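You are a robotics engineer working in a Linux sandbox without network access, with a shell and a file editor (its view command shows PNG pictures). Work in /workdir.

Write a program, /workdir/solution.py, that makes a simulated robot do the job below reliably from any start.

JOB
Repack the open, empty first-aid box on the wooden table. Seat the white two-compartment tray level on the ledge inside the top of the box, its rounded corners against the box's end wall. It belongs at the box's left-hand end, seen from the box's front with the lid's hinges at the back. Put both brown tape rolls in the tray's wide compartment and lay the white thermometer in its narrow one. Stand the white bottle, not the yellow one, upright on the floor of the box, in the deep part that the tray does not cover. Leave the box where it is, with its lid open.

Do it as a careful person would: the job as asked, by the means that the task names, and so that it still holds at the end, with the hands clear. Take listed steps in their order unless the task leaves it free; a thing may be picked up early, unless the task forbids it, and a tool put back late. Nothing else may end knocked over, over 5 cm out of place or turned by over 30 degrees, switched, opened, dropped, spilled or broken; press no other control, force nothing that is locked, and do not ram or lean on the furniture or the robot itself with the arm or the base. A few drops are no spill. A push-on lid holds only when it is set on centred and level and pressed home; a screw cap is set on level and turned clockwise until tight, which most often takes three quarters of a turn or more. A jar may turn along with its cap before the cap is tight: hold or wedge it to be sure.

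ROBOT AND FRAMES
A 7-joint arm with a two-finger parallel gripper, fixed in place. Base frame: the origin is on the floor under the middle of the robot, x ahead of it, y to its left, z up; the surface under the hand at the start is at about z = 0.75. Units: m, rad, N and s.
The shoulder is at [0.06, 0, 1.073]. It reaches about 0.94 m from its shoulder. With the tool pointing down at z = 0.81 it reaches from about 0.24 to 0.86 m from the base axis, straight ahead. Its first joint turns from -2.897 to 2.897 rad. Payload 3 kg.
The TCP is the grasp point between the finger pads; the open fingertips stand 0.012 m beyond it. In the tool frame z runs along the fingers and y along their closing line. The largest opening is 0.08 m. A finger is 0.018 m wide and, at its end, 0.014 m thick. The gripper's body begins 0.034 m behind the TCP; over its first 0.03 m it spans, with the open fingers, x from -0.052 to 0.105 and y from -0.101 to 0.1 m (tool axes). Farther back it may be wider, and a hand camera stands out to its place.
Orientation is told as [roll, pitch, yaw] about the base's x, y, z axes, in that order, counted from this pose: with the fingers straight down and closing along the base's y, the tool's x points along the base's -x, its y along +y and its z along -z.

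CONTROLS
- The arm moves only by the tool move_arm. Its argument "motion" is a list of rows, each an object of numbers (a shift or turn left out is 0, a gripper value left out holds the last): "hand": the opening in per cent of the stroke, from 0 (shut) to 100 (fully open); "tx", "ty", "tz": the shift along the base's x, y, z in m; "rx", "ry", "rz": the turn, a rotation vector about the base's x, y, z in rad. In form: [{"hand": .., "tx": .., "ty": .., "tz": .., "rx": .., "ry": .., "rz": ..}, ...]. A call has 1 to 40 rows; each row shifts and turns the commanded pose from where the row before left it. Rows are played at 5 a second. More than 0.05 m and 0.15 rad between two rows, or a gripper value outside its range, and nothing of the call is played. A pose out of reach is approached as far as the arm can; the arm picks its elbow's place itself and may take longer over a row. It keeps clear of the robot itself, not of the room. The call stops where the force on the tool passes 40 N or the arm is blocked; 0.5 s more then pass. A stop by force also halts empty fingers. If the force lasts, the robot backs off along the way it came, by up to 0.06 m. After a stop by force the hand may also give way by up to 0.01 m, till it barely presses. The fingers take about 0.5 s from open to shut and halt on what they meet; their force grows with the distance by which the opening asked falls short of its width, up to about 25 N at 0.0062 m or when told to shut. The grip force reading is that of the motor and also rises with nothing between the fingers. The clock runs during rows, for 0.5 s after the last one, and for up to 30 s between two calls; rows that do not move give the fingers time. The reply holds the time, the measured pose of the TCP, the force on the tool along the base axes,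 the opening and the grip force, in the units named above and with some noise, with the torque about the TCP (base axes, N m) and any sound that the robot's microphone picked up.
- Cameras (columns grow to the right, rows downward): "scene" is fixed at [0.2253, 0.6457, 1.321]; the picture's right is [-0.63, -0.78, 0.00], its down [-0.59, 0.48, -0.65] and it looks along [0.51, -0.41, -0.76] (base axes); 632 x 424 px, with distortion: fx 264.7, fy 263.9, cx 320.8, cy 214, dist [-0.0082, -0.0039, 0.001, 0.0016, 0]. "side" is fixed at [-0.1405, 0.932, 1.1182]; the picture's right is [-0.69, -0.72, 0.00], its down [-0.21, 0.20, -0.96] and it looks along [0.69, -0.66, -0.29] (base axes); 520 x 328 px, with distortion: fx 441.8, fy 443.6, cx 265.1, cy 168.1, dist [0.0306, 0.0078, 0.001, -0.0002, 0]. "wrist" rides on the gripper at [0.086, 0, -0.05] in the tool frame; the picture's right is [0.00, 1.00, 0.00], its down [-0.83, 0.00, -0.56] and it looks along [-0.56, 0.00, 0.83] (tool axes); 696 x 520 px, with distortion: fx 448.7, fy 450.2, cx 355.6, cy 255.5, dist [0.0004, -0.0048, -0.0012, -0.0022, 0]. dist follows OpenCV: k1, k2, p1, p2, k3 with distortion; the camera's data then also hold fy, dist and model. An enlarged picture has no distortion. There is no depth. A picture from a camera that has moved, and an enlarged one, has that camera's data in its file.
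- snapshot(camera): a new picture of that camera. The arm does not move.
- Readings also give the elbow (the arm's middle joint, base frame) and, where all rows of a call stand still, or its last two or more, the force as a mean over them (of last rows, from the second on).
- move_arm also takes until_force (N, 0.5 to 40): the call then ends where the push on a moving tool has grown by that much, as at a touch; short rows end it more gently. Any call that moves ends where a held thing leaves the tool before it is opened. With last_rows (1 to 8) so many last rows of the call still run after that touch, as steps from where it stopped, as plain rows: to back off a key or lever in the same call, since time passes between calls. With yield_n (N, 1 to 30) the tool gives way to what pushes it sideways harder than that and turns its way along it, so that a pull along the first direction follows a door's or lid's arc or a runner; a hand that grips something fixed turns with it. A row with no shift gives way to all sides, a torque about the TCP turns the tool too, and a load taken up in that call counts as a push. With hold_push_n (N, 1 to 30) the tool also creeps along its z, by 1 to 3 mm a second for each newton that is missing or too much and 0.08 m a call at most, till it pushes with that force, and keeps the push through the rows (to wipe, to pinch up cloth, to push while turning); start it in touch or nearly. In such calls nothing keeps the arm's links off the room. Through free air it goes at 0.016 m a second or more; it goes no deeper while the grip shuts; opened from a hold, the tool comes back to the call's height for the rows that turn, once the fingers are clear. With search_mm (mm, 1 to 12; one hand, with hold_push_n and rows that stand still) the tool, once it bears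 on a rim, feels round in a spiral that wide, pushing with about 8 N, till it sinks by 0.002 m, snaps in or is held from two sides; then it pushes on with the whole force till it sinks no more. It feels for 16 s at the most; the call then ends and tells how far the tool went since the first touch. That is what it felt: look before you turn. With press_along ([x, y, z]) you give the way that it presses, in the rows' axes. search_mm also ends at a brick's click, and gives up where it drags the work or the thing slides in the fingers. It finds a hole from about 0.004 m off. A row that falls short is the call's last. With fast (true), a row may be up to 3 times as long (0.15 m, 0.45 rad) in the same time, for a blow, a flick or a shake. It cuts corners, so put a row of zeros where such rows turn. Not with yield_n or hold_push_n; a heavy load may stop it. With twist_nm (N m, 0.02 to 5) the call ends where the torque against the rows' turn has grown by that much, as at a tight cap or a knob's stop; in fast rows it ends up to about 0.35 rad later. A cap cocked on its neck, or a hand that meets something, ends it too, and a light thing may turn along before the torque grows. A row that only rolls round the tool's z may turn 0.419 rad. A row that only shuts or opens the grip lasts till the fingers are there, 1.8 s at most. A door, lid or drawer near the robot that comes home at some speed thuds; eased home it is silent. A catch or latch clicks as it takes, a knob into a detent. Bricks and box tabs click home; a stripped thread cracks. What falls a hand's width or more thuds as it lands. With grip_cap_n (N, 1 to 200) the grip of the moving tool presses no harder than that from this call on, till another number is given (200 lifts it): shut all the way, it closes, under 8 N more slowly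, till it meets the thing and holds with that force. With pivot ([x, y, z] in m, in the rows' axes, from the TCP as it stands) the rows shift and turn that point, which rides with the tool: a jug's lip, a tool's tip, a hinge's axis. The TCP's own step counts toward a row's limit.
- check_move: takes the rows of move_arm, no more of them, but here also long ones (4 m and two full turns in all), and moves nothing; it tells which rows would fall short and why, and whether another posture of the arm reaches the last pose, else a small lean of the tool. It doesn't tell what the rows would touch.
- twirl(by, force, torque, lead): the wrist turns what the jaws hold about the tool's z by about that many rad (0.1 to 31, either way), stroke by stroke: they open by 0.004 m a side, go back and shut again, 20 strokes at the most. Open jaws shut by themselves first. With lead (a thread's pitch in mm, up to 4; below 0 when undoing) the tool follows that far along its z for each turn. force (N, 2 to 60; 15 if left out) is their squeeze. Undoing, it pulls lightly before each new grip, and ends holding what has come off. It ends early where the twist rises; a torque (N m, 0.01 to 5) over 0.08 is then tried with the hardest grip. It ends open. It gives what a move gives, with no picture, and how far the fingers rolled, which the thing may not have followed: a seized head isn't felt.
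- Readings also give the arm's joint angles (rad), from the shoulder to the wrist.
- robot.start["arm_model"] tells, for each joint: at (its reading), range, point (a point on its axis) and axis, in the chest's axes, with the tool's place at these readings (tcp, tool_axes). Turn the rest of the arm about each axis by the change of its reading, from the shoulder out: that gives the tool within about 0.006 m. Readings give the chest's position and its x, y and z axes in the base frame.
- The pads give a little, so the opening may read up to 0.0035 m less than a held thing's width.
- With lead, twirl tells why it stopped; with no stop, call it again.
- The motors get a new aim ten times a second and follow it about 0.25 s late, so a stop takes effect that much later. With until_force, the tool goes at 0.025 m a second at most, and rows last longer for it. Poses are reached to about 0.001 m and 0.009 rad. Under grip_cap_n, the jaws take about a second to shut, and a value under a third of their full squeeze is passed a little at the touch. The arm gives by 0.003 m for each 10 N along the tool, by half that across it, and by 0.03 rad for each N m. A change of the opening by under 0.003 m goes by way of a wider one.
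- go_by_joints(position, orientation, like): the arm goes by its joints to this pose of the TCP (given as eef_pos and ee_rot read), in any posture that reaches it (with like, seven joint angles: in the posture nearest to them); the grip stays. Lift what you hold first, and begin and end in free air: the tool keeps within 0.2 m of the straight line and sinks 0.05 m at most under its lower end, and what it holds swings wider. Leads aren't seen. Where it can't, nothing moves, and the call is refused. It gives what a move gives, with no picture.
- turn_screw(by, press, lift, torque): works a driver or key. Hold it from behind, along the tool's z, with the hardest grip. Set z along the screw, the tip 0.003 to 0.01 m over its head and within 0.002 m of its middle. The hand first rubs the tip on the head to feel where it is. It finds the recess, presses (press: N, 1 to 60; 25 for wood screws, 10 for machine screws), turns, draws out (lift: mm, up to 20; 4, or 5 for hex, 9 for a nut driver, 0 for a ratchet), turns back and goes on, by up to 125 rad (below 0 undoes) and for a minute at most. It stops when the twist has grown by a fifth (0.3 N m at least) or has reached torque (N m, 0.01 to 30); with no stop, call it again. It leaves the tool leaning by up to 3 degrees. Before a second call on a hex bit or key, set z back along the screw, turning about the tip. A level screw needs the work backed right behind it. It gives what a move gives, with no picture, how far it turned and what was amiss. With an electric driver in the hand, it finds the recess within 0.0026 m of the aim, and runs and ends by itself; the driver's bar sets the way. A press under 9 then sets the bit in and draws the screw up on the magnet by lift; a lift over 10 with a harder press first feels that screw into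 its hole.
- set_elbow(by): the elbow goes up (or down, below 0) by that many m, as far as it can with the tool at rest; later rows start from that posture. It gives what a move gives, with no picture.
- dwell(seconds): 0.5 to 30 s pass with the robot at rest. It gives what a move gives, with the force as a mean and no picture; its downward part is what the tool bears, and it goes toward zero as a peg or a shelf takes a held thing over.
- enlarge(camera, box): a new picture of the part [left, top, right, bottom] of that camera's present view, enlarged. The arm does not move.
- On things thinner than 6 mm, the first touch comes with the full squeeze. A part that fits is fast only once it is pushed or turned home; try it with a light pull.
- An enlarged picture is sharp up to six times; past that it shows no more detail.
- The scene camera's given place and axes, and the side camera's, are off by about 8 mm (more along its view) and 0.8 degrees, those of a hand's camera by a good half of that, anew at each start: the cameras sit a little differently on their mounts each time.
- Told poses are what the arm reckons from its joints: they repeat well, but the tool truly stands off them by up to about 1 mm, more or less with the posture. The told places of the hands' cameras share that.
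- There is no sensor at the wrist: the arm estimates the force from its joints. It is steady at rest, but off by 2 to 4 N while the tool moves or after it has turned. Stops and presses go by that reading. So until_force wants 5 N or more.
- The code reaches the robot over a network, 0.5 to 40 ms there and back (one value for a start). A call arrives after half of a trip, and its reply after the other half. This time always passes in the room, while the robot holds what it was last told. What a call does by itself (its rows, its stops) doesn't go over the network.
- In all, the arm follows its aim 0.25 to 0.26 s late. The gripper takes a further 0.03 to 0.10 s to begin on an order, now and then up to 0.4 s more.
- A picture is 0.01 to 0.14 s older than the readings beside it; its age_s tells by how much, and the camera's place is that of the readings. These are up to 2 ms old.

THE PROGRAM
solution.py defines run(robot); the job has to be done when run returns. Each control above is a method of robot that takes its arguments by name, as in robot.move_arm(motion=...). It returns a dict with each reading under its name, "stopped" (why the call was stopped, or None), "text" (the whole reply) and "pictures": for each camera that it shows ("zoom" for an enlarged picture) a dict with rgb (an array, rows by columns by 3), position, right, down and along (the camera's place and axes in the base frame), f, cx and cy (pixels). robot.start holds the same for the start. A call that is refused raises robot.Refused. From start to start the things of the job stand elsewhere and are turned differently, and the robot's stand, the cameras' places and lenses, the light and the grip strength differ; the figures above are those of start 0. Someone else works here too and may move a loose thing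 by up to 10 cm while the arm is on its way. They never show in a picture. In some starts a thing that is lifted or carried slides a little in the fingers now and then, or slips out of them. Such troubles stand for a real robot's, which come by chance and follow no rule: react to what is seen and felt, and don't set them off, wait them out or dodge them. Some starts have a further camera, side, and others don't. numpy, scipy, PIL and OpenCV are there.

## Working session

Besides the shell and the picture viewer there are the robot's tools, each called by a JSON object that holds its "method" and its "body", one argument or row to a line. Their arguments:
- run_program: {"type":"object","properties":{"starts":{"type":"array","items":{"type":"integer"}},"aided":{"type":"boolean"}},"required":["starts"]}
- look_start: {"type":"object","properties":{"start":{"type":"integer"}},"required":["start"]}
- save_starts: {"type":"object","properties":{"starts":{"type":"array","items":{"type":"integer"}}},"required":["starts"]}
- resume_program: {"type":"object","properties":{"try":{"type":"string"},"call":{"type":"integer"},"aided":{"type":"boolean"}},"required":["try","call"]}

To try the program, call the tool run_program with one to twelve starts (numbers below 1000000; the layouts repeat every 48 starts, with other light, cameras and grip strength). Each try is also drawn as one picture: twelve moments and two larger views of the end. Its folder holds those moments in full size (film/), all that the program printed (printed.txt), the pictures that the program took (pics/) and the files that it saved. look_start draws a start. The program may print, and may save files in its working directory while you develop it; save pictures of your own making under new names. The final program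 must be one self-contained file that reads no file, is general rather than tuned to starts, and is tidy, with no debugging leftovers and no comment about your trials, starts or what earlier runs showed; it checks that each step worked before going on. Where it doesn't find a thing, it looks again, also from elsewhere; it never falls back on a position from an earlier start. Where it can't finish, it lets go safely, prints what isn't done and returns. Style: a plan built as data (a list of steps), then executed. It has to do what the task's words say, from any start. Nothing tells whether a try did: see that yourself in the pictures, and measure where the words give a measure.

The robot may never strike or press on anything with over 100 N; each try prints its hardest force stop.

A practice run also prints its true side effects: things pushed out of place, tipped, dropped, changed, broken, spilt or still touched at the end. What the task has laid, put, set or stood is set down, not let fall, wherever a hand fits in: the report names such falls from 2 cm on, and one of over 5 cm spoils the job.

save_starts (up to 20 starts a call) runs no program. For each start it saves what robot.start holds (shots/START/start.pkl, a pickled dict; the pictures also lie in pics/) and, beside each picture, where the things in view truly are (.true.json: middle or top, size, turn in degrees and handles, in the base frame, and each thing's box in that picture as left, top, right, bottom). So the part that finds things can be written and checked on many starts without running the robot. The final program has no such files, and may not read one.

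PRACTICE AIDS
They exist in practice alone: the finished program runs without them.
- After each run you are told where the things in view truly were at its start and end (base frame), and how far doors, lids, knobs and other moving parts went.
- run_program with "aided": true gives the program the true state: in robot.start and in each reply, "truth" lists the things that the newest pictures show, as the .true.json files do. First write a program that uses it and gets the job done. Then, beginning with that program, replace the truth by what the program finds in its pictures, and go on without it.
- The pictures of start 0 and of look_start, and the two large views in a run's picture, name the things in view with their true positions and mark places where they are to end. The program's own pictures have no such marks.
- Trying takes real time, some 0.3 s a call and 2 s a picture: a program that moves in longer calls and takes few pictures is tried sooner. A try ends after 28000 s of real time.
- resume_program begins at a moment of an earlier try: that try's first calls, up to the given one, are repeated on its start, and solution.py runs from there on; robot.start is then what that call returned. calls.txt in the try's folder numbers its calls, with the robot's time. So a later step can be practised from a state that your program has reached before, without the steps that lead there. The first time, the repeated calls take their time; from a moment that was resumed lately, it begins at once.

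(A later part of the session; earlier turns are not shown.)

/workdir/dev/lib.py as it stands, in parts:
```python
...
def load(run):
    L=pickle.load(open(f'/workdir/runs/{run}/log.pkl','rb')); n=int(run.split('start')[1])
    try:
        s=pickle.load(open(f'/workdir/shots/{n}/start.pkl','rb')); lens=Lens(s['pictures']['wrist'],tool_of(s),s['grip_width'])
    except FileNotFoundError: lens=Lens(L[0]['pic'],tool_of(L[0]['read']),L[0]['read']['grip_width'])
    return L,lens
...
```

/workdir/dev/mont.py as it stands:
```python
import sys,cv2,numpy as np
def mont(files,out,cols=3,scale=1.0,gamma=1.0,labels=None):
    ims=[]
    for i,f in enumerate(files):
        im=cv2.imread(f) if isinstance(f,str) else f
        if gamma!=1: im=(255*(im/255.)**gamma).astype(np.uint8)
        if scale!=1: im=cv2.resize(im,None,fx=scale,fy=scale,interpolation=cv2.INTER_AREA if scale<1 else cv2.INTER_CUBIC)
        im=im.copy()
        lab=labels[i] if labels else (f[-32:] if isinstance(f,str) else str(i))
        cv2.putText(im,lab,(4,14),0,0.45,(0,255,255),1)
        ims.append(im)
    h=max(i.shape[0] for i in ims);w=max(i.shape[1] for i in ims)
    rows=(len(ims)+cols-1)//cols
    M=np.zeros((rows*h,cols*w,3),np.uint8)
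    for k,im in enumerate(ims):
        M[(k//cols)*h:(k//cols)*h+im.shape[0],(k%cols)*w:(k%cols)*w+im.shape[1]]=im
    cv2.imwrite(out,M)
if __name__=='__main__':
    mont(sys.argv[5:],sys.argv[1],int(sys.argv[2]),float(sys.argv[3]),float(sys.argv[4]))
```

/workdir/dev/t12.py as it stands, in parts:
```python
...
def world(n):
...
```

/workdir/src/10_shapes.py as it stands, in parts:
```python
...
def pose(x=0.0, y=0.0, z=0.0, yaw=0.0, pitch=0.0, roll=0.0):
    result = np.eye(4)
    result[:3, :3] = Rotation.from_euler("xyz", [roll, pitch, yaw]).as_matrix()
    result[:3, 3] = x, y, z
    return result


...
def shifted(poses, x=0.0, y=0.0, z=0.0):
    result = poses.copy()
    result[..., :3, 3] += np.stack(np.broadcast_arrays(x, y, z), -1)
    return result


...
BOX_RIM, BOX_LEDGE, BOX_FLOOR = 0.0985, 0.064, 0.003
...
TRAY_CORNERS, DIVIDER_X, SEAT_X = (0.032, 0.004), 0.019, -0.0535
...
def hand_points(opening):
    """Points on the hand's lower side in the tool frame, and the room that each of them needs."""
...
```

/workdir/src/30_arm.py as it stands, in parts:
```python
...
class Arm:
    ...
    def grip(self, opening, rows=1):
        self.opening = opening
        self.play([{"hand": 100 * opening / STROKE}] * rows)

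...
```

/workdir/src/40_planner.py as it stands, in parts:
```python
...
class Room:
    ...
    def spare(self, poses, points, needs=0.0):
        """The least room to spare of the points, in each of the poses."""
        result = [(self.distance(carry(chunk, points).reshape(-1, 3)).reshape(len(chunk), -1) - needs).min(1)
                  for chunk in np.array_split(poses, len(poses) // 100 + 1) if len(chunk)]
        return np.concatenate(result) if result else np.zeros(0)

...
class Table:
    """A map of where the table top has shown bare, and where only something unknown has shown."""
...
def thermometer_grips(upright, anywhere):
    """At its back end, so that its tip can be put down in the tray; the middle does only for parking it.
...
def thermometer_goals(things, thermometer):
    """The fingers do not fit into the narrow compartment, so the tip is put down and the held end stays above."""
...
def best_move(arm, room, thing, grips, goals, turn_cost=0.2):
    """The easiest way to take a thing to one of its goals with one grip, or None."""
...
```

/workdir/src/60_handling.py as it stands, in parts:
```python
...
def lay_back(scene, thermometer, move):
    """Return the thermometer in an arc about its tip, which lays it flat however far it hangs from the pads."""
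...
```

```bash
cd /workdir && grep -n "" runs/025_start2/notes.txt | sed -n 40,130p | cut -c1-190
```

```text
40:  67   121s p16 look_into_box 
41:  70   130s p17  sight box box: True match 0.82 n 1 err [1.2 0.9 0. ] yaw 0.3 tilt 0/None
42:  70   130s p17  sight tray tray: True match 0.79 n 1 err [ 0.9  0.3 -0.5] yaw -0.0 tilt 0/0
43:  70   130s p17   seat off [ 1.2  0.7 -0. ] yaw 0.7
44:  70   130s p17 best_move thermometer: None
45:  70   130s p17 make_room thermometer
46:  70   130s p17  best_move thermometer: None
47:  70   130s p17  best_move thermometer: None
48:  70   130s p17  best_move thermometer: grip [-40.    0.   13.2] z [ 0.  0. -1.] goal [77.5 25.2 83.9]
49:  70   130s p17  best_move thermometer: None
50:  70   130s p17  best_move bottle: grip [  0.    0.  105.9] z [-0.1  0.  -1. ] goal [24.4 45.2 75. ]
51:  70   130s p17  approach bottle
52:  70   130s p17   best_move bottle: grip [  0.    0.  105.9] z [-0.1  0.  -1. ] goal [24.4 45.2 75. ]
53:  73   138s p18   sight bottle bottle: True match 0.64 n 3 err [-0.5  0.   2. ] tilt 0/0
54:  73   138s p18   best_move bottle: grip [  0.    0.  105.9] z [-0.1  0.  -1. ] goal [24.4 45.2 75. ]
55:  73   138s p18  take bottle
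56:  77   141s p19     unmoved? match 0.59/0.38 shift 0.6 n 135 err [-0.5  0.   2. ] tilt 0/0
57:  79   144s p19   feel_down : left -0.1 w 50.0
58:  81   146s p20     unmoved? match 0.67/0.32 shift 0.1 n 176 err [-0.5  0.   2. ] tilt 0/0
59:  82   147s p20   way_out : [0. 0. 0.]
60:  83   148s p20  set_down bottle
61:  89   156s p20   feel_down : left 2.0 w 24.8
62:  89   156s p20  let_go bottle
63:  91   160s p20  search bottle
64:   [call 93 t=161.9] stopped=None force=[0.8, -0.8, -0.3] ['out of reach, approached as far as the arm can: row 1']
65:  95   163s p21   sight bottle bottle: True match 0.87 n 1 err [-0.4 -0.7  2. ] tilt 0/0
66:  95   163s p21 best_move thermometer: grip [-40.    0.   13.2] z [ 0.  0. -1.] goal [77.5 25.2 83.9]
67:  95   163s p21 approach thermometer
68:  95   163s p21  best_move thermometer: grip [-40.    0.   13.2] z [ 0.  0. -1.] goal [77.5 25.2 83.9]
69:  98   167s p22  sight thermometer thermometer: True match 0.96 n 2 err [ 1.2 -0.3  0.5] yaw 0.4 tilt 0/0
70:  98   167s p22  best_move thermometer: grip [-40.    0.   13.2] z [ 0.  0. -1.] goal [77.5 25.2 83.9]
71:  98   167s p22 CHAOS swing 38
72:  98   167s p22 take thermometer
73: 103   170s p23    unmoved? match 0.97/0.58 shift 0.3 n 171 err [ 1.2 -0.3  0.5] yaw 0.4 tilt 0/0
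74: 105   174s p23  feel_down : left -0.5 w 36.0
75: 107   175s p24    unmoved? match 0.87/0.48 shift 1.0 n 125 err [ 1.2 -0.3  0.5] yaw 0.4 tilt 0/0
76: 108   176s p24  way_out : [0. 0. 0.]
77: 114   184s p24 set_down thermometer
78:   [call 116 t=190.8] stopped=None force=[-0.8, 0.8, 1.6] ['out of reach, approached as far as the arm can: row 1']
79: 118   192s p25 put_back thermometer
80: 120   205s p25 let_go thermometer
81:Setback: the thermometer has shifted in the fingers.
82: 122   208s p25 search thermometer
83: 125   211s p26  sight thermometer thermometer: True match 0.96 n 1 err [ 0.9 -1.1  0.5] yaw 0.1 tilt 0/0
84: 125   211s p26 best_move thermometer: grip [-40.    0.   13.2] z [ 0.  0. -1.] goal [77.5 25.2 83.9]
85: 125   211s p26 approach thermometer
86: 125   211s p26  best_move thermometer: grip [-40.    0.   13.2] z [ 0.  0. -1.] goal [77.5 25.2 83.9]
87: 128   214s p27  sight thermometer thermometer: True match 0.96 n 2 err [ 1.  -1.   0.5] yaw 0.1 tilt 0/0
88: 128   214s p27  best_move thermometer: grip [-40.    0.   13.2] z [ 0.  0. -1.] goal [77.5 25.2 83.9]
89: 128   214s p27 take thermometer
90: 132   217s p28    unmoved? match 0.97/0.58 shift 0.4 n 170 err [ 1.  -1.   0.5] yaw 0.1 tilt 0/0
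91: 134   221s p28  feel_down : left 0.8 w 36.0
92: 136   222s p29    unmoved? match 0.86/0.48 shift 0.8 n 126 err [ 1.  -1.   0.5] yaw 0.1 tilt 0/0
93: 137   223s p29  way_out : [0. 0. 0.]
94: 138   224s p29 set_down thermometer
95:   [call 146 t=233.7] stopped=stopped in row 2: the force on the tool changed by as much as was asked; the commanded pose now lies on the row's line, as far along as the tool got force=[-
96:   [call 148 t=235.8] stopped=stopped in row 3: the force on the tool changed by as much as was asked; the commanded pose now lies on the row's line, as far along as the tool got force=[-
97: 148   236s p30  feel_down : left 51.2 w 18.7
98: 149   237s p30 put_back thermometer
99:   [call 151 t=249.8] stopped=stopped in row 20: the force on the tool changed by as much as was asked; the commanded pose now lies on the row's line, as far along as the tool got force=[
100: 151   250s p30 let_go thermometer
101:Setback: the thermometer met something on its way down.
102: 153   252s p30 search thermometer
103: 156   255s p31  sight thermometer thermometer: True match 0.96 n 1 err [ 0.8 -0.8  0.5] yaw 0.1 tilt 0/0
104: 156   255s p31 best_move thermometer: grip [-40.    0.   13.2] z [ 0.  0. -1.] goal [77.5 25.2 83.9]
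105: 156   255s p31 approach thermometer
106: 156   255s p31  best_move thermometer: grip [-40.    0.   13.2] z [ 0.  0. -1.] goal [77.5 25.2 83.9]
107: 159   258s p32  sight thermometer thermometer: True match 0.97 n 2 err [ 0.8 -0.7  0.5] yaw 0.1 tilt 0/0
108: 159   258s p32  best_move thermometer: grip [-40.    0.   13.2] z [ 0.  0. -1.] goal [77.5 25.2 83.9]
109: 159   258s p32 take thermometer
110: 163   261s p33    unmoved? match 0.97/0.58 shift 0.5 n 171 err [ 0.8 -0.7  0.5] yaw 0.1 tilt 0/0
111: 165   265s p33  feel_down : left 0.2 w 36.0
112: 167   266s p34    unmoved? match 0.87/0.48 shift 0.7 n 124 err [ 0.8 -0.7  0.5] yaw 0.1 tilt 0/0
113: 168   267s p34  way_out : [0. 0. 0.]
114: 169   269s p34 set_down thermometer
115:   [call 177 t=278.0] stopped=stopped in row 3: the force on the tool changed by as much as was asked; the commanded pose now lies on the row's line, as far along as the tool got force=[
116:   [call 179 t=280.6] stopped=stopped in row 3: the force on the tool changed by as much as was asked; the commanded pose now lies on the row's line, as far along as the tool got force=[
117: 179   281s p35  feel_down : left 49.1 w 19.0
118: 180   282s p35 put_back thermometer
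119:   [call 182 t=294.9] stopped=stopped in row 20: the force on the tool changed by as much as was asked; the commanded pose now lies on the row's line, as far along as the tool got force=
120: 182   295s p35 let_go thermometer
121:Setback: the thermometer met something on its way down.
122: 184   298s p35 search thermometer
123: 187   301s p36  sight thermometer thermometer: True match 0.96 n 1 err [ 1.  -0.4  0.5] yaw -0.3 tilt 0/0
124: 187   301s p36 best_move thermometer: grip [-40.    0.   13.2] z [ 0.  0. -1.] goal [77.5 25.2 83.9]
125: 187   301s p36 approach thermometer
126: 187   301s p36  best_move thermometer: grip [-40.    0.   13.2] z [ 0.  0. -1.] goal [77.5 25.2 83.9]
127: 190   304s p37  sight thermometer thermometer: True match 0.97 n 2 err [ 1.1 -0.3  0.5] yaw -0.4 tilt 0/0
128: 190   304s p37  best_move thermometer: grip [-40.    0.   13.2] z [ 0.  0. -1.] goal [77.5 25.2 83.9]
129: 190   304s p37 take thermometer
130: 196   309s p38    unmoved? match 0.96/0.58 shift 0.4 n 171 err [ 1.1 -0.3  0.5] yaw -0.4 tilt 0/0
```

```bash
cd /workdir && cat dev/show.py; sed -n 110,130p runs/025_start2/calls.txt | cut -c1-260; ls runs/025_start2 runs/025_start2/film | head -40; cat dev/spy.py
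```

```text
import sys,pickle,cv2,numpy as np
sys.path.append('/workdir/dev')
from mont import mont
def bright(rgb):
    im=rgb[:,:,::-1].astype(np.float32); g=np.percentile(im,99)
    return (255*np.clip(im/g,0,1)**.75).astype(np.uint8)
if __name__=='__main__':
    out,cols,scale=sys.argv[1],int(sys.argv[2]),float(sys.argv[3]); ims=[];labs=[]
    for spec in sys.argv[4:]:
        run,tags=spec.split(':'); L=pickle.load(open(f'/workdir/runs/{run}/log.pkl','rb'))
        for tag in tags.split(','):
            for i,l in enumerate(L):
                if l['tag']==tag or str(i)==tag: ims.append(bright(l['pic']['rgb'])); labs.append(f"{run} {i} {l['tag']}")
    mont(ims,out,cols,scale,1,labs)
110 179.1 s move_arm
111 180.2 s move_arm
112 182.0 s move_arm
113 183.3 s move_arm
114 184.4 s move_arm
115 189.1 s move_arm
116 190.8 s set_elbow
117 191.8 s dwell
118 191.8 s snapshot
119 197.4 s move_arm
120 204.8 s move_arm
121 206.6 s move_arm
122 207.9 s move_arm
123 209.7 s move_arm
124 210.7 s dwell
125 210.7 s snapshot
126 212.8 s move_arm
127 213.8 s dwell
128 213.8 s snapshot
129 215.0 s move_arm
130 215.9 s move_arm
runs/025_start2:
calls.txt
film
film.png
log.pkl
moves.pkl
notes.txt
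pics
printed.txt
solution.py

runs/025_start2/film:
00_0s.png
01_32s.png
02_63s.png
03_98s.png
04_137s.png
05_170s.png
06_229s.png
07_287s.png
08_359s.png
09_447s.png
10_591s.png
11_704s.png
import pickle, time
import numpy as np
from scipy.spatial.transform import Rotation as Rot

KIND = {'lift-out tray': ('tray', .0165), 'plaster tape roll': ('roll', .0125), 'digital thermometer': ('thermometer', .0055),
        'alcohol bottle': ('bottle', .0565)}


def true_poses(truth):
    """list of (kind, pose4x4, raw)"""
    if isinstance(truth, dict):
        truth = truth['things']
    out = []
    for t in truth or []:
        T = np.eye(4)
        if t['name'] in KIND:
            k, h = KIND[t['name']]
            T[:3, :3] = Rot.from_euler('z', t.get('yaw', 0), degrees=True).as_matrix()
            T[:3, 3] = np.array(t['centre']) - [0, 0, h]
            out.append((k, T, t))
        elif t['name'] == 'first-aid box ledge':
            T[:3, :3] = Rot.from_euler('z', t['yaw'], degrees=True).as_matrix()
            T[:3, 3] = np.array(t['top']) + T[:3, 0] * .055 - [0, 0, .064]
            out.append(('box', T, t))
    return out


class Spy:
    """logs calls, pictures and truth"""

    def __init__(s, robot):
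        s.r = robot; s.start = robot.start; s.Refused = robot.Refused
        s.log = []; s.tag = ''; s.read = robot.start; s.truth = robot.start.get('truth'); s.calls = 0
        s.moves = []

    def __getattr__(s, name):
        f = getattr(s.r, name)

        def call(**k):
            r = f(**k); s.calls += 1
            if r.get('truth'): s.truth = r['truth']
            if 'eef_pos' in r:
                s.read = r
                s.moves.append(dict(call=s.calls, tag=s.tag, name=name, read={a: b for a, b in r.items() if a not in ('pictures',)}))
                if r.get('stopped') or 'sound' in r['text'].lower() or 'out of reach' in r['text']:
                    print(f'   [call {s.calls} t={r["t"]:.1f}] stopped={r.get("stopped")} force={r["contact_force"]}',
                          [l for l in r['text'].split('\n') if 'sound' in l.lower() or 'reach' in l or 'heard' in l])
            for cam, p in (r.get('pictures') or {}).items():
                s.log.append(dict(tag=s.tag, call=s.calls, cam=cam, pic=p, truth=r.get('truth'),
                                  read={a: b for a, b in s.read.items() if a not in ('pictures', 'truth', 'text')}))
            return r
        return call

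    def save(s):
        pickle.dump(s.log, open('log.pkl', 'wb'))
        pickle.dump(s.moves, open('moves.pkl', 'wb'))
```

View /workdir/runs/025_start2/film.png

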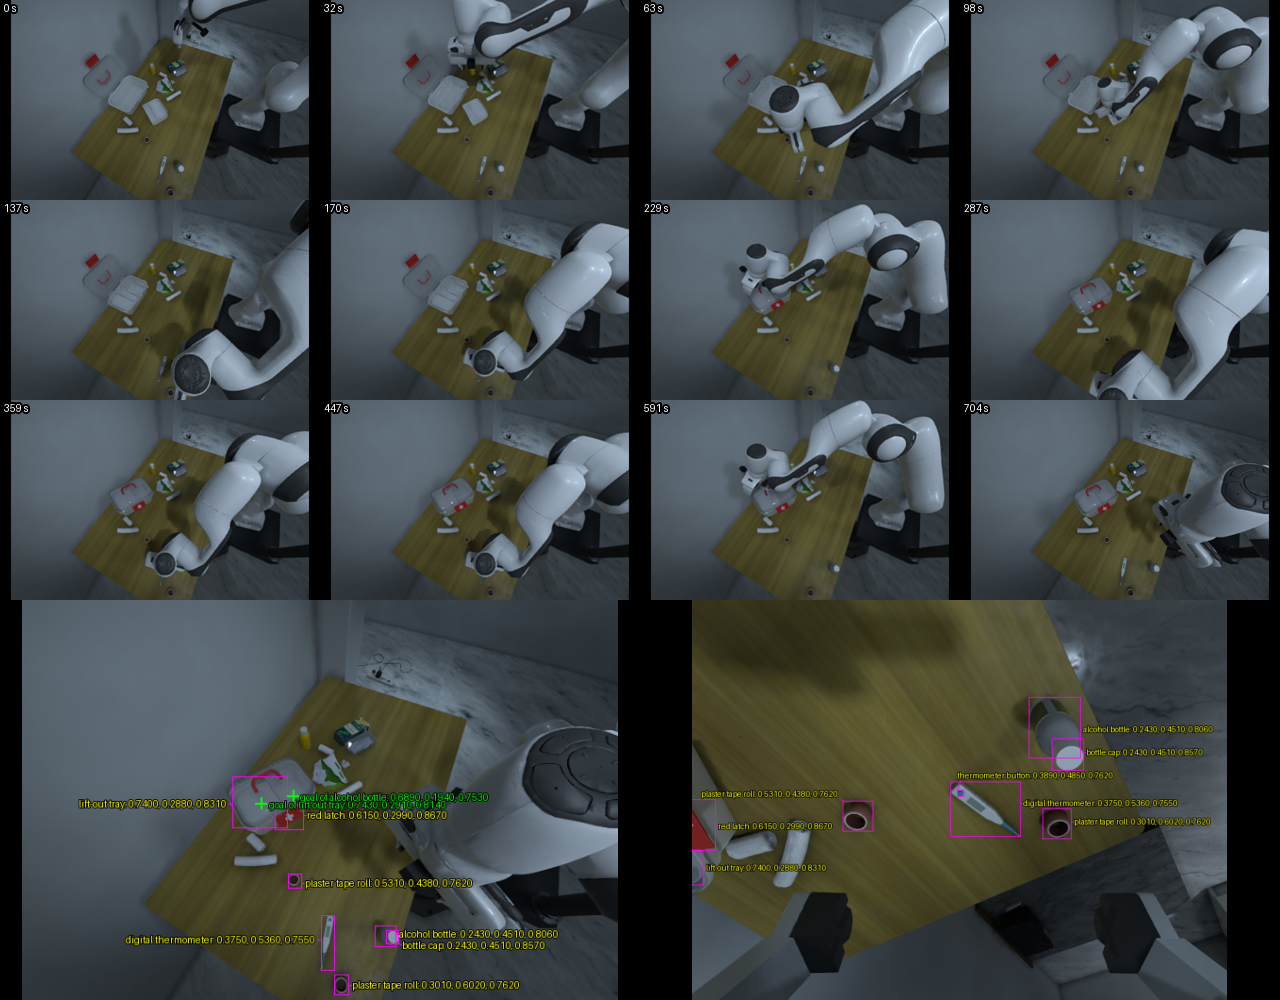

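```bash
cd /workdir && python3 - <<'PYEOF'
import pickle,numpy as np
np.set_printoptions(suppress=True,precision=3,linewidth=200)
for run,a,b in (('025_start2',113,122),('025_start5',106,118)):
    for m in pickle.load(open(f'runs/{run}/moves.pkl','rb')):
        if a<=m['call']<=b:
            r=m['read']; print(m['call'],m['name'],m['tag'],np.array(r['eef_pos']),np.degrees(r['ee_rot']).round(),r['contact_force'],r['t'],[l for l in r['text'].split('\n') if 'ound' in l or 'reach' in l])
PYEOF
python3 dev/show.py view/a.png 3 0.6 025_start2:24,25,26; sed -n 60,72p runs/025_start5/notes.txt | cut -c1-150
```

```text
113 move_arm take thermometer [0.393 0.489 0.768] [  0. -37. 100.] [-1.0, 1.5, 10.0] 183.3 []
114 move_arm take thermometer [0.392 0.488 0.881] [  0. -38. 100.] [-0.7, 1.5, -0.2] 184.4 []
115 move_arm set_down thermometer [0.808 0.253 0.937] [   0.   21. -179.] [-2.4, 0.2, 3.3] 189.1 []
116 set_elbow set_down thermometer [0.808 0.253 0.936] [   0.   21. -179.] [-0.8, 0.8, 1.6] 190.8 ['out of reach, approached as far as the arm can: row 1']
117 dwell set_down thermometer [0.807 0.253 0.936] [   0.   21. -179.] [-1.6, 0.8, 3.1] 191.8 []
119 move_arm put_back thermometer [0.377 0.578 0.895] [  0.   0. 100.] [0.0, -0.5, 1.8] 197.4 []
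120 move_arm put_back thermometer [0.391 0.493 0.766] [ -0.  -0. 100.] [-2.5, -1.6, 6.5] 204.8 []
121 move_arm let_go thermometer [0.391 0.493 0.766] [ -0.  -0. 100.] [-0.7, -0.5, -1.5] 206.6 []
122 move_arm let_go thermometer [0.391 0.493 0.832] [ -0.   0. 100.] [-1.7, 1.0, -1.0] 207.9 []
106 move_arm take thermometer [0.365 0.407 0.765] [ 0. 47. 63.] [0.3, -1.2, 2.1] 190.3 []
107 move_arm take thermometer [0.364 0.407 0.882] [ 0. 47. 63.] [0.2, 0.2, -1.2] 191.4 []
108 move_arm set_down thermometer [0.809 0.256 0.935] [  0. -13.   1.] [-2.2, -2.1, 1.5] 195.7 []
109 dwell set_down thermometer [0.809 0.256 0.935] [  0. -13.   1.] [-1.4, -2.1, 1.2] 196.8 []
111 move_arm put_back thermometer [0.32  0.322 0.902] [ 0.  8. 63.] [1.3, -0.1, -0.2] 201.5 []
112 move_arm put_back thermometer [0.362 0.403 0.764] [ 0.  8. 63.] [-0.6, -0.1, 5.4] 209.4 []
113 move_arm let_go thermometer [0.362 0.403 0.764] [ 0.  8. 63.] [-0.9, 0.2, 0.7] 210.9 []
114 move_arm let_go thermometer [0.362 0.402 0.832] [ 0.  8. 63.] [0.0, -0.4, -0.4] 212.2 []
115 move_arm search thermometer [0.288 0.294 1.021] [ 0. -0. 52.] [-0.7, -1.1, -1.1] 214.2 []
116 dwell search thermometer [0.288 0.294 1.021] [ 0. -0. 52.] [-0.9, -1.0, -1.0] 215.2 []
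118 move_arm approach thermometer [0.362 0.402 0.863] [ 0.  8. 63.] [-0.4, 0.5, 0.8] 217.2 []
  91   173s p22  best_move thermometer: grip [-46.    0.   14.3] z [ 0.1 -0.  -1. ] goal [77.1 25.4 83.6]
  91   173s p22 CHAOS swing 39
  91   173s p22 take thermometer
  96   177s p23    unmoved? match 0.75/0.58 shift 0.2 n 194 err [ 0.6 -0.1  0.5] yaw 0.6 tilt 0/0
  98   181s p23  feel_down : left -0.3 w 35.5
 100   182s p24    unmoved? match 0.85/0.48 shift 0.3 n 250 err [ 0.6 -0.1  0.5] yaw 0.6 tilt 0/0
 101   183s p24  way_out : [0. 0. 0.]
 107   191s p24 set_down thermometer
 110   197s p25 put_back thermometer
 112   209s p25 let_go thermometer
Setback: the thermometer has shifted in the fingers.
 114   212s p25 search thermometer
 117   215s p26  sight thermometer thermometer: True match 0.97 n 1 err [-0.1 -0.3  0.5] yaw 0.6 tilt 0/0
```

View /workdir/view/a.png

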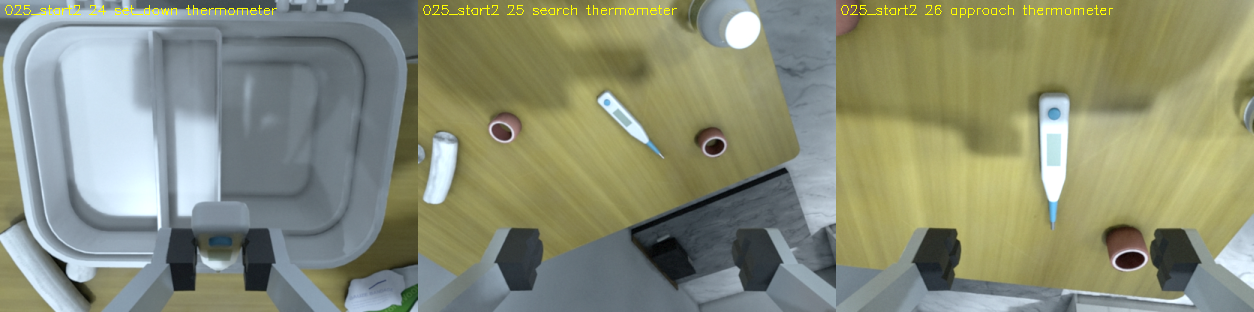

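```bash
cd /workdir && python3 - <<'PYEOF'
import pickle,numpy as np
np.set_printoptions(suppress=True,precision=3,linewidth=200)
for run,a,b in (('025_start2',136,146),('025_start5',128,141)):
    M=pickle.load(open(f'runs/{run}/moves.pkl','rb'))
    for m in M:
        r=m['read']
        if a<=m['call']<=b or 'thud' in r['text'] or 'click' in r['text']:
            print(m['call'],m['name'],m['tag'],np.array(r['eef_pos']),np.degrees(r['ee_rot']).round(),r['contact_force'],r['t'],np.array(r['elbow']),np.array(r['joint angles']))
    print([m for m in M if m['call']==119][0]['read']['text'] if run.endswith('2') else '')
PYEOF
python3 dev/show.py view/a.png 4 0.5 025_start2:27,28,29,30 025_start5:24,25,26,27,28,29,30,31; ls runs/025_start5/film
```

```text
119 move_arm put_back thermometer [0.377 0.578 0.895] [  0.   0. 100.] [0.0, -0.5, 1.8] 197.4 [0.192 0.193 1.3  ] [ 0.908  0.548  0.182  1.773 -0.131  0.834 -0.592]
137 move_arm take thermometer [0.392 0.493 0.764] [  0.  -0. 100.] [0.0, 0.0, 0.5] 222.7 [0.222 0.2   1.274] [ 0.852  0.654  0.117  2.016 -0.15   0.478 -0.672]
138 move_arm take thermometer [0.392 0.492 0.864] [  0.  -0. 100.] [-0.3, -1.7, -2.2] 224.2 [0.193 0.16  1.325] [ 0.81   0.438  0.168  2.056 -0.112  0.656 -0.698]
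139 move_arm set_down thermometer [0.808 0.252 0.937] [   0.   21. -179.] [0.8, -2.0, 1.4] 228.7 [0.324 0.076 1.25 ] [ 0.243  0.744  0.12   1.429 -0.319  0.646 -2.616]
140 dwell set_down thermometer [0.808 0.252 0.936] [   0.   21. -179.] [1.5, -1.4, 0.9] 229.7 [0.324 0.076 1.25 ] [ 0.243  0.744  0.12   1.428 -0.319  0.648 -2.615]
142 move_arm set_down thermometer [0.808 0.252 0.915] [   0.   21. -179.] [3.1, 0.1, 7.1] 230.6 [0.33  0.077 1.24 ] [ 0.244  0.778  0.119  1.422 -0.326  0.621 -2.602]
143 move_arm set_down thermometer [0.808 0.252 0.915] [   0.   21. -179.] [4.0, -0.6, 10.5] 231.3 [0.329 0.078 1.241] [ 0.248  0.777  0.113  1.431 -0.335  0.609 -2.599]
144 move_arm set_down thermometer [0.808 0.252 0.915] [   0.   21. -179.] [0.4, -2.1, 15.9] 232.0 [0.329 0.078 1.241] [ 0.248  0.777  0.113  1.431 -0.335  0.607 -2.599]
145 move_arm set_down thermometer [0.808 0.253 0.915] [  -0.   21. -179.] [3.1, -2.5, 20.8] 232.7 [0.329 0.076 1.241] [ 0.241  0.775  0.12   1.436 -0.332  0.599 -2.608]
146 move_arm set_down thermometer [0.807 0.252 0.915] [  -0.   21. -179.] [-1.9, 1.4, 1.9] 233.7 [0.329 0.076 1.243] [ 0.237  0.771  0.124  1.443 -0.337  0.597 -2.602]
t: 197.4
eef_pos: [0.3767, 0.5778, 0.895]
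ee_rot: [0.0, 0.003, 1.742]
contact_force: [0.0, -0.5, 1.8]
wrist_torque: [0.05, -0.01, 0.02]
grip_width: 0.0187
gripper_force: 34.9
joint angles: [0.908, 0.548, 0.182, 1.773, -0.131, 0.834, -0.592]
elbow: [0.192, 0.1929, 1.3]
joints allow a turn about the tool's z of: [3.316, -3.491]
chest position: [-0.0001, -0.0002, 1.073]
chest axes: [[1.0, 0.0, 0.0], [0.0, 1.0, 0.0001], [0.0, -0.0001, 1.0]]
heard: thud
111 move_arm put_back thermometer [0.32  0.322 0.902] [ 0.  8. 63.] [1.3, -0.1, -0.2] 201.5 [0.106 0.056 1.392] [ 1.009 -0.033 -0.112  2.583 -0.04   0.728 -0.164]
128 dwell take thermometer [0.361 0.401 0.764] [ 0.  8. 62.] [0.2, 0.4, 0.4] 227.1 [0.181 0.192 1.308] [ 1.049  0.513 -0.108  2.258  0.075  0.513 -0.202]
130 move_arm take thermometer [0.361 0.401 0.764] [ 0.  8. 62.] [0.1, 0.5, 0.5] 228.3 [0.181 0.192 1.308] [ 1.049  0.513 -0.108  2.258  0.075  0.513 -0.202]
131 move_arm take thermometer [0.361 0.4   0.864] [ 0.  8. 62.] [-1.2, -1.8, -0.8] 229.8 [0.149 0.136 1.356] [ 1.058  0.265 -0.126  2.293  0.021  0.723 -0.169]
132 move_arm set_down thermometer [0.809 0.256 0.936] [  0. -13.   1.] [-0.4, -2.1, 2.9] 233.9 [0.314 0.137 1.226] [ 0.6    0.841 -0.374  1.265  0.26   0.869  0.204]
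133 dwell set_down thermometer [0.808 0.255 0.936] [ -0. -13.   1.] [0.1, -1.8, 3.1] 234.9 [0.314 0.137 1.226] [ 0.6    0.841 -0.375  1.265  0.26   0.867  0.206]
135 move_arm set_down thermometer [0.809 0.254 0.913] [ -0. -13.   1.] [-0.7, -2.5, 4.0] 235.8 [0.318 0.139 1.217] [ 0.593  0.873 -0.365  1.272  0.265  0.831  0.202]
136 move_arm set_down thermometer [0.809 0.254 0.911] [ -0. -13.   1.] [-1.0, -3.2, 4.1] 236.5 [0.319 0.139 1.215] [ 0.59   0.88  -0.363  1.262  0.267  0.841  0.209]
137 move_arm set_down thermometer [0.809 0.255 0.911] [  0. -13.   1.] [1.6, -3.6, 3.7] 237.2 [0.318 0.139 1.218] [ 0.595  0.869 -0.363  1.283  0.267  0.815  0.204]
138 move_arm set_down thermometer [0.809 0.255 0.911] [  0. -13.   1.] [0.4, -3.6, 3.3] 238.0 [0.318 0.139 1.217] [ 0.592  0.874 -0.361  1.274  0.267  0.827  0.204]
139 move_arm set_down thermometer [0.809 0.255 0.894] [  0. -13.   1.] [-1.2, -0.1, 2.4] 239.6 [0.322 0.14  1.21 ] [ 0.588  0.897 -0.353  1.281  0.271  0.791  0.204]
140 move_arm set_down thermometer [0.809 0.256 0.897] [  0. -13.   1.] [-0.9, 0.9, 0.2] 240.4 [0.32  0.14  1.212] [ 0.59   0.89  -0.354  1.285  0.269  0.792  0.206]
141 move_arm set_down thermometer [0.809 0.255 0.894] [  0. -13.   1.] [-0.6, 0.6, 1.1] 241.5 [0.322 0.14  1.21 ] [ 0.586  0.897 -0.351  1.279  0.267  0.791  0.206]

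00_0s.png
01_50s.png
02_101s.png
03_140s.png
04_196s.png
05_277s.png
06_387s.png
07_545s.png
08_769s.png
09_908s.png
10_1063s.png
11_1210s.png
```

View /workdir/view/a.png

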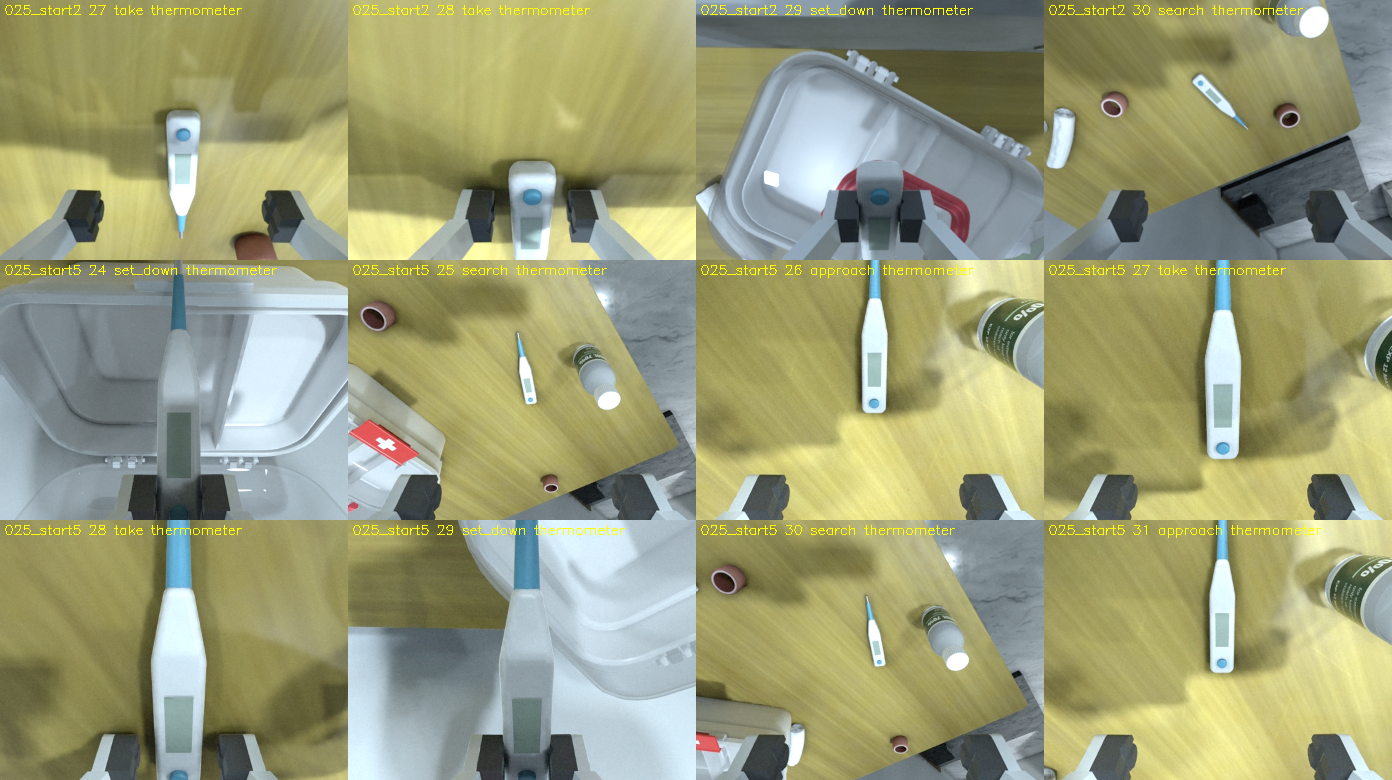

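```bash
cd /workdir/dev && cat t12.py | head -40
```

```text
from lib import *
import json
class R: pass
def world(n):
    r=R(); r.start=pickle.load(open(f'/workdir/shots/{n}/start.pkl','rb')); arm=Arm(r); things={}
    seen=[]
    for f in glob.glob(f'/workdir/shots/{n}/pics/*.true.json'):
        for k,T,_ in true_poses(json.load(open(f))):
            if not any(k==a and apart(T,B)<.005 for a,B in seen): seen.append((k,T))
    for k,T in seen:
        T[2,3]=.75
        things[k if k!='roll' else 'second roll' if 'first roll' in things else 'first roll']=Thing(k,T,[1])
    return arm,things
def packed(things):
    things['tray'].pose=things['box'].pose@pose(SEAT_X,0,BOX_LEDGE)
    for k,y in (('first roll',.018),('second roll',-.036)): things[k]=Thing('roll',things['tray'].pose@pose(WIDE_X,y,TRAY_FLOOR),[1])
if __name__=='__main__':
  for n in (3,19):
    arm,things=world(n); packed(things); th=things['thermometer']; room=Room([t for t in things.values() if t is not th],Table())
    G=thermometer_grips(); goals=thermometer_goals(things,th)
    _,c1=best_ends(arm,room,Choices(th.pose[None],np.zeros(1)),G.poses,G.opening,.1)
    e,c2=best_ends(arm,room,goals,G.poses,G.release,.07)
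    print(n,th.middle,np.degrees(heading(th.pose)))
    for g,a,b,E in zip(G.poses[:28],c1,c2,e): print('  ',g[0,3],g[0,0].round(),np.degrees(np.arcsin(g[0,2])).round(),a.round(1),b.round(1),E[2,3].round(3),np.degrees([heading(E),tilt(E)]).round(),arm.slack((th.pose@g)[None]))
```

```bash
cd /workdir/dev && cat > t28.py <<'PYEOF'
from t12 import *
np.set_printoptions(precision=3)
arm,things=world(5); things['tray'].pose=things['box'].pose@pose(SEAT_X,0,BOX_LEDGE); th=things['thermometer']
room=Room([t for t in things.values() if t is not th],Table())
move=best_move(arm,room,th,thermometer_grips(True,False),thermometer_goals(things,th))
print(move.grip[:3,3],(move.goal@move.grip)[:3,3])
arm.aim=shifted(move.goal@move.grip,z=.07); arm.reading=dict(arm.reading,grip_width=.019)
class S: pass
s=S(); s.arm=arm; s.room=lambda *a: room
def go(*path,**k):
    for p in path: print(p[:3,3],p[:3,2],room.spare(p[None],hand_points(.019)[0]))
arm.go=go; arm.follow=lambda *a,**k: None
lay_back(s,th,move)
PYEOF
python3 t28.py
```

```text
[-0.046  0.     0.014] [0.811 0.253 0.866]
[0.811 0.253 0.986] [ 0.225  0.004 -0.974] [0.068]
[0.811 0.253 0.986] [ 0.225  0.004 -0.974] [0.068]
[0.78  0.242 0.986] [ 0.225  0.004 -0.974] [0.098]
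[0.75  0.232 0.996] [ 0.225  0.004 -0.974] [0.1]
[0.72  0.222 0.996] [ 0.225  0.004 -0.974] [0.1]
[0.689 0.212 0.996] [ 0.225  0.004 -0.974] [0.1]
[0.659 0.202 0.996] [ 0.225  0.004 -0.974] [0.1]
[0.629 0.191 0.996] [ 0.225  0.004 -0.974] [0.1]
[0.605 0.212 0.979] [ 0.194  0.021 -0.981] [0.1]
[0.58  0.232 0.957] [ 0.162  0.032 -0.986] [0.098]
[0.554 0.249 0.936] [ 0.129  0.038 -0.991] [0.1]
[0.529 0.264 0.925] [ 0.097  0.038 -0.995] [0.1]
[0.502 0.278 0.922] [ 0.066  0.033 -0.997] [0.1]
[0.476 0.29  0.919] [ 0.037  0.023 -0.999] [0.1]
[0.45  0.3   0.917] [ 0.011  0.008 -1.   ] [0.1]
[0.423 0.308 0.914] [-0.013 -0.012 -1.   ] [0.1]
[0.397 0.314 0.911] [-0.033 -0.035 -0.999] [0.083]
[0.371 0.319 0.908] [-0.048 -0.062 -0.997] [0.075]
[0.345 0.321 0.905] [-0.059 -0.091 -0.994] [0.071]
[0.32  0.322 0.903] [-0.065 -0.123 -0.99 ] [0.068]
```

```bash
cd /workdir && python3 - <<'PYEOF'
import pickle,numpy as np
for run,idx in (('025_start2',(24,29)),('025_start5',(24,25,29))):
    L=pickle.load(open(f'runs/{run}/log.pkl','rb'))
    for i in idx:
        t=L[i]['truth']; t=t['things'] if isinstance(t,dict) else t
        print(run,i,L[i]['call'])
        for x in t:
            if any(k in x['name'] for k in ('box','thermometer','latch','lift-out')): print('   ',{k:v for k,v in x.items() if k not in ('box','size','pixels','handles')})
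PYEOF
python3 - <<'PYEOF'
import cv2,numpy as np
a=cv2.imread('/workdir/runs/025_start5/film/04_196s.png'); b=cv2.imread('/workdir/runs/025_start5/film/05_277s.png'); print(a.shape)
cv2.imwrite('/workdir/view/a.png',np.hstack([a,b]))
PYEOF
```

```text
025_start2 24 118
    {'name': 'lift-out tray', 'centre': [0.83, 0.314, 0.831], 'yaw': -89.0, 'tilt': 0, 'foot_top_z': [0.814, 0.848]}
    {'name': 'first-aid box ledge', 'top': [0.83, 0.316, 0.814], 'yaw': -90.0}
    {'name': 'digital thermometer', 'centre': [0.787, 0.252, 0.897], 'yaw': -179.0, 'tilt': 46, 'foot_top_z': [0.847, 0.947]}
    {'name': 'first-aid box well', 'top': [0.83, 0.205, 0.753], 'yaw': -90.0}
    {'name': 'thermometer button', 'centre': [0.819, 0.253, 0.94], 'moves': 'slides', 'axis': [0.72, 0.02, -0.69], 'now': -0.0, 'shut_open': [0.0, 0.001]}
    {'name': 'first-aid box lid', 'centre': [0.931, 0.261, 0.95], 'moves': 'turns', 'axis': [0.0, 1.0, 0.0], 'pivot': [0.924, 0.261, 0.851], 'now': 77.4, 'shut_open': [0.0, 90.0]}
    {'name': 'first-aid box', 'centre': [0.832, 0.261, 0.802], 'yaw': -90.0, 'tilt': 0, 'foot_top_z': [0.75, 0.855]}
    {'name': 'red latch', 'centre': [0.888, 0.261, 1.056], 'moves': 'turns', 'axis': [0.0, 1.0, 0.0], 'pivot': [0.899, 0.261, 1.04], 'now': 69.6, 'shut_open': [0.0, 70.0]}
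025_start2 29 141
    {'name': 'lift-out tray', 'centre': [0.789, 0.291, 0.831], 'yaw': -117.0, 'tilt': 0, 'foot_top_z': [0.814, 0.847]}
    {'name': 'first-aid box ledge', 'top': [0.791, 0.294, 0.814], 'yaw': -117.0}
    {'name': 'digital thermometer', 'centre': [0.773, 0.252, 0.915], 'yaw': -179.0, 'tilt': 20, 'foot_top_z': [0.888, 0.943]}
    {'name': 'thermometer button', 'centre': [0.821, 0.252, 0.94], 'moves': 'slides', 'axis': [0.34, 0.0, -0.94], 'now': -0.0, 'shut_open': [0.0, 0.001]}
    {'name': 'first-aid box lid', 'centre': [0.765, 0.245, 0.88], 'moves': 'turns', 'axis': [0.46, 0.89, 0.0], 'pivot': [0.849, 0.202, 0.851], 'now': -0.0, 'shut_open': [0.0, 90.0]}
    {'name': 'first-aid box', 'centre': [0.767, 0.244, 0.802], 'yaw': -117.0, 'tilt': 0, 'foot_top_z': [0.75, 0.855]}
    {'name': 'red latch', 'centre': [0.663, 0.298, 0.868], 'moves': 'turns', 'axis': [0.46, 0.89, 0.0], 'pivot': [0.681, 0.288, 0.868], 'now': 90.2, 'shut_open': [0.0, 70.0]}
025_start5 24 110
    {'name': 'lift-out tray', 'centre': [0.846, 0.315, 0.831], 'yaw': -89.0, 'tilt': 0, 'foot_top_z': [0.814, 0.847]}
    {'name': 'first-aid box ledge', 'top': [0.846, 0.317, 0.814], 'yaw': -90.0}
    {'name': 'digital thermometer', 'centre': [0.784, 0.254, 0.89], 'yaw': -179.0, 'tilt': 50, 'foot_top_z': [0.838, 0.943]}
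    {'name': 'first-aid box well', 'top': [0.846, 0.205, 0.753], 'yaw': -90.0}
    {'name': 'thermometer button', 'centre': [0.814, 0.254, 0.936], 'moves': 'slides', 'axis': [0.76, 0.01, -0.64], 'now': -0.0, 'shut_open': [0.0, 0.001]}
    {'name': 'red latch', 'centre': [0.841, 0.261, 1.035], 'moves': 'turns', 'axis': [0.0, 1.0, 0.0], 'pivot': [0.857, 0.261, 1.022], 'now': 68.7, 'shut_open': [0.0, 70.0]}
    {'name': 'first-aid box lid', 'centre': [0.916, 0.261, 0.947], 'moves': 'turns', 'axis': [0.0, 1.0, 0.0], 'pivot': [0.94, 0.261, 0.851], 'now': 59.3, 'shut_open': [0.0, 90.0]}
    {'name': 'first-aid box', 'centre': [0.848, 0.261, 0.802], 'yaw': -90.0, 'tilt': 0, 'foot_top_z': [0.75, 0.855]}
025_start5 25 117
    {'name': 'lift-out tray', 'centre': [0.624, 0.332, 0.831], 'yaw': -92.0, 'tilt': 0, 'foot_top_z': [0.814, 0.847]}
    {'name': 'first-aid box ledge', 'top': [0.624, 0.335, 0.814], 'yaw': -92.0}
    {'name': 'digital thermometer', 'centre': [0.341, 0.36, 0.755], 'yaw': -118.0, 'tilt': 0, 'foot_top_z': [0.75, 0.761]}
    {'name': 'first-aid box well', 'top': [0.62, 0.224, 0.753], 'yaw': -92.0}
    {'name': 'red latch', 'centre': [0.506, 0.285, 0.869], 'moves': 'turns', 'axis': [0.04, 1.0, 0.0], 'pivot': [0.527, 0.284, 0.868], 'now': 94.3, 'shut_open': [0.0, 70.0]}
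    {'name': 'thermometer button', 'centre': [0.366, 0.407, 0.762], 'moves': 'slides', 'axis': [0.0, 0.0, -1.0], 'now': -0.0, 'shut_open': [0.0, 0.001]}
    {'name': 'first-aid box lid', 'centre': [0.621, 0.28, 0.88], 'moves': 'turns', 'axis': [0.04, 1.0, 0.0], 'pivot': [0.716, 0.277, 0.851], 'now': -0.0, 'shut_open': [0.0, 90.0]}
    {'name': 'first-aid box', 'centre': [0.624, 0.28, 0.802], 'yaw': -92.0, 'tilt': 0, 'foot_top_z': [0.75, 0.855]}
025_start5 29 134
    {'name': 'lift-out tray', 'centre': [0.682, 0.399, 0.831], 'yaw': -50.0, 'tilt': 0, 'foot_top_z': [0.814, 0.848]}
    {'name': 'first-aid box ledge', 'top': [0.68, 0.402, 0.814], 'yaw': -50.0}
    {'name': 'digital thermometer', 'centre': [0.769, 0.253, 0.912], 'yaw': -179.0, 'tilt': 20, 'foot_top_z': [0.885, 0.939]}
    {'name': 'thermometer button', 'centre': [0.817, 0.254, 0.937], 'moves': 'slides', 'axis': [0.34, 0.0, -0.94], 'now': -0.0, 'shut_open': [0.0, 0.001]}
    {'name': 'first-aid box lid', 'centre': [0.715, 0.359, 0.88], 'moves': 'turns', 'axis': [-0.64, 0.77, 0.0], 'pivot': [0.787, 0.42, 0.851], 'now': -0.0, 'shut_open': [0.0, 90.0]}
    {'name': 'red latch', 'centre': [0.627, 0.285, 0.869], 'moves': 'turns', 'axis': [-0.64, 0.77, 0.0], 'pivot': [0.642, 0.298, 0.868], 'now': 94.3, 'shut_open': [0.0, 70.0]}
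    {'name': 'first-aid box', 'centre': [0.717, 0.361, 0.802], 'yaw': -50.0, 'tilt': 0, 'foot_top_z': [0.75, 0.855]}
(400, 640, 3)
```

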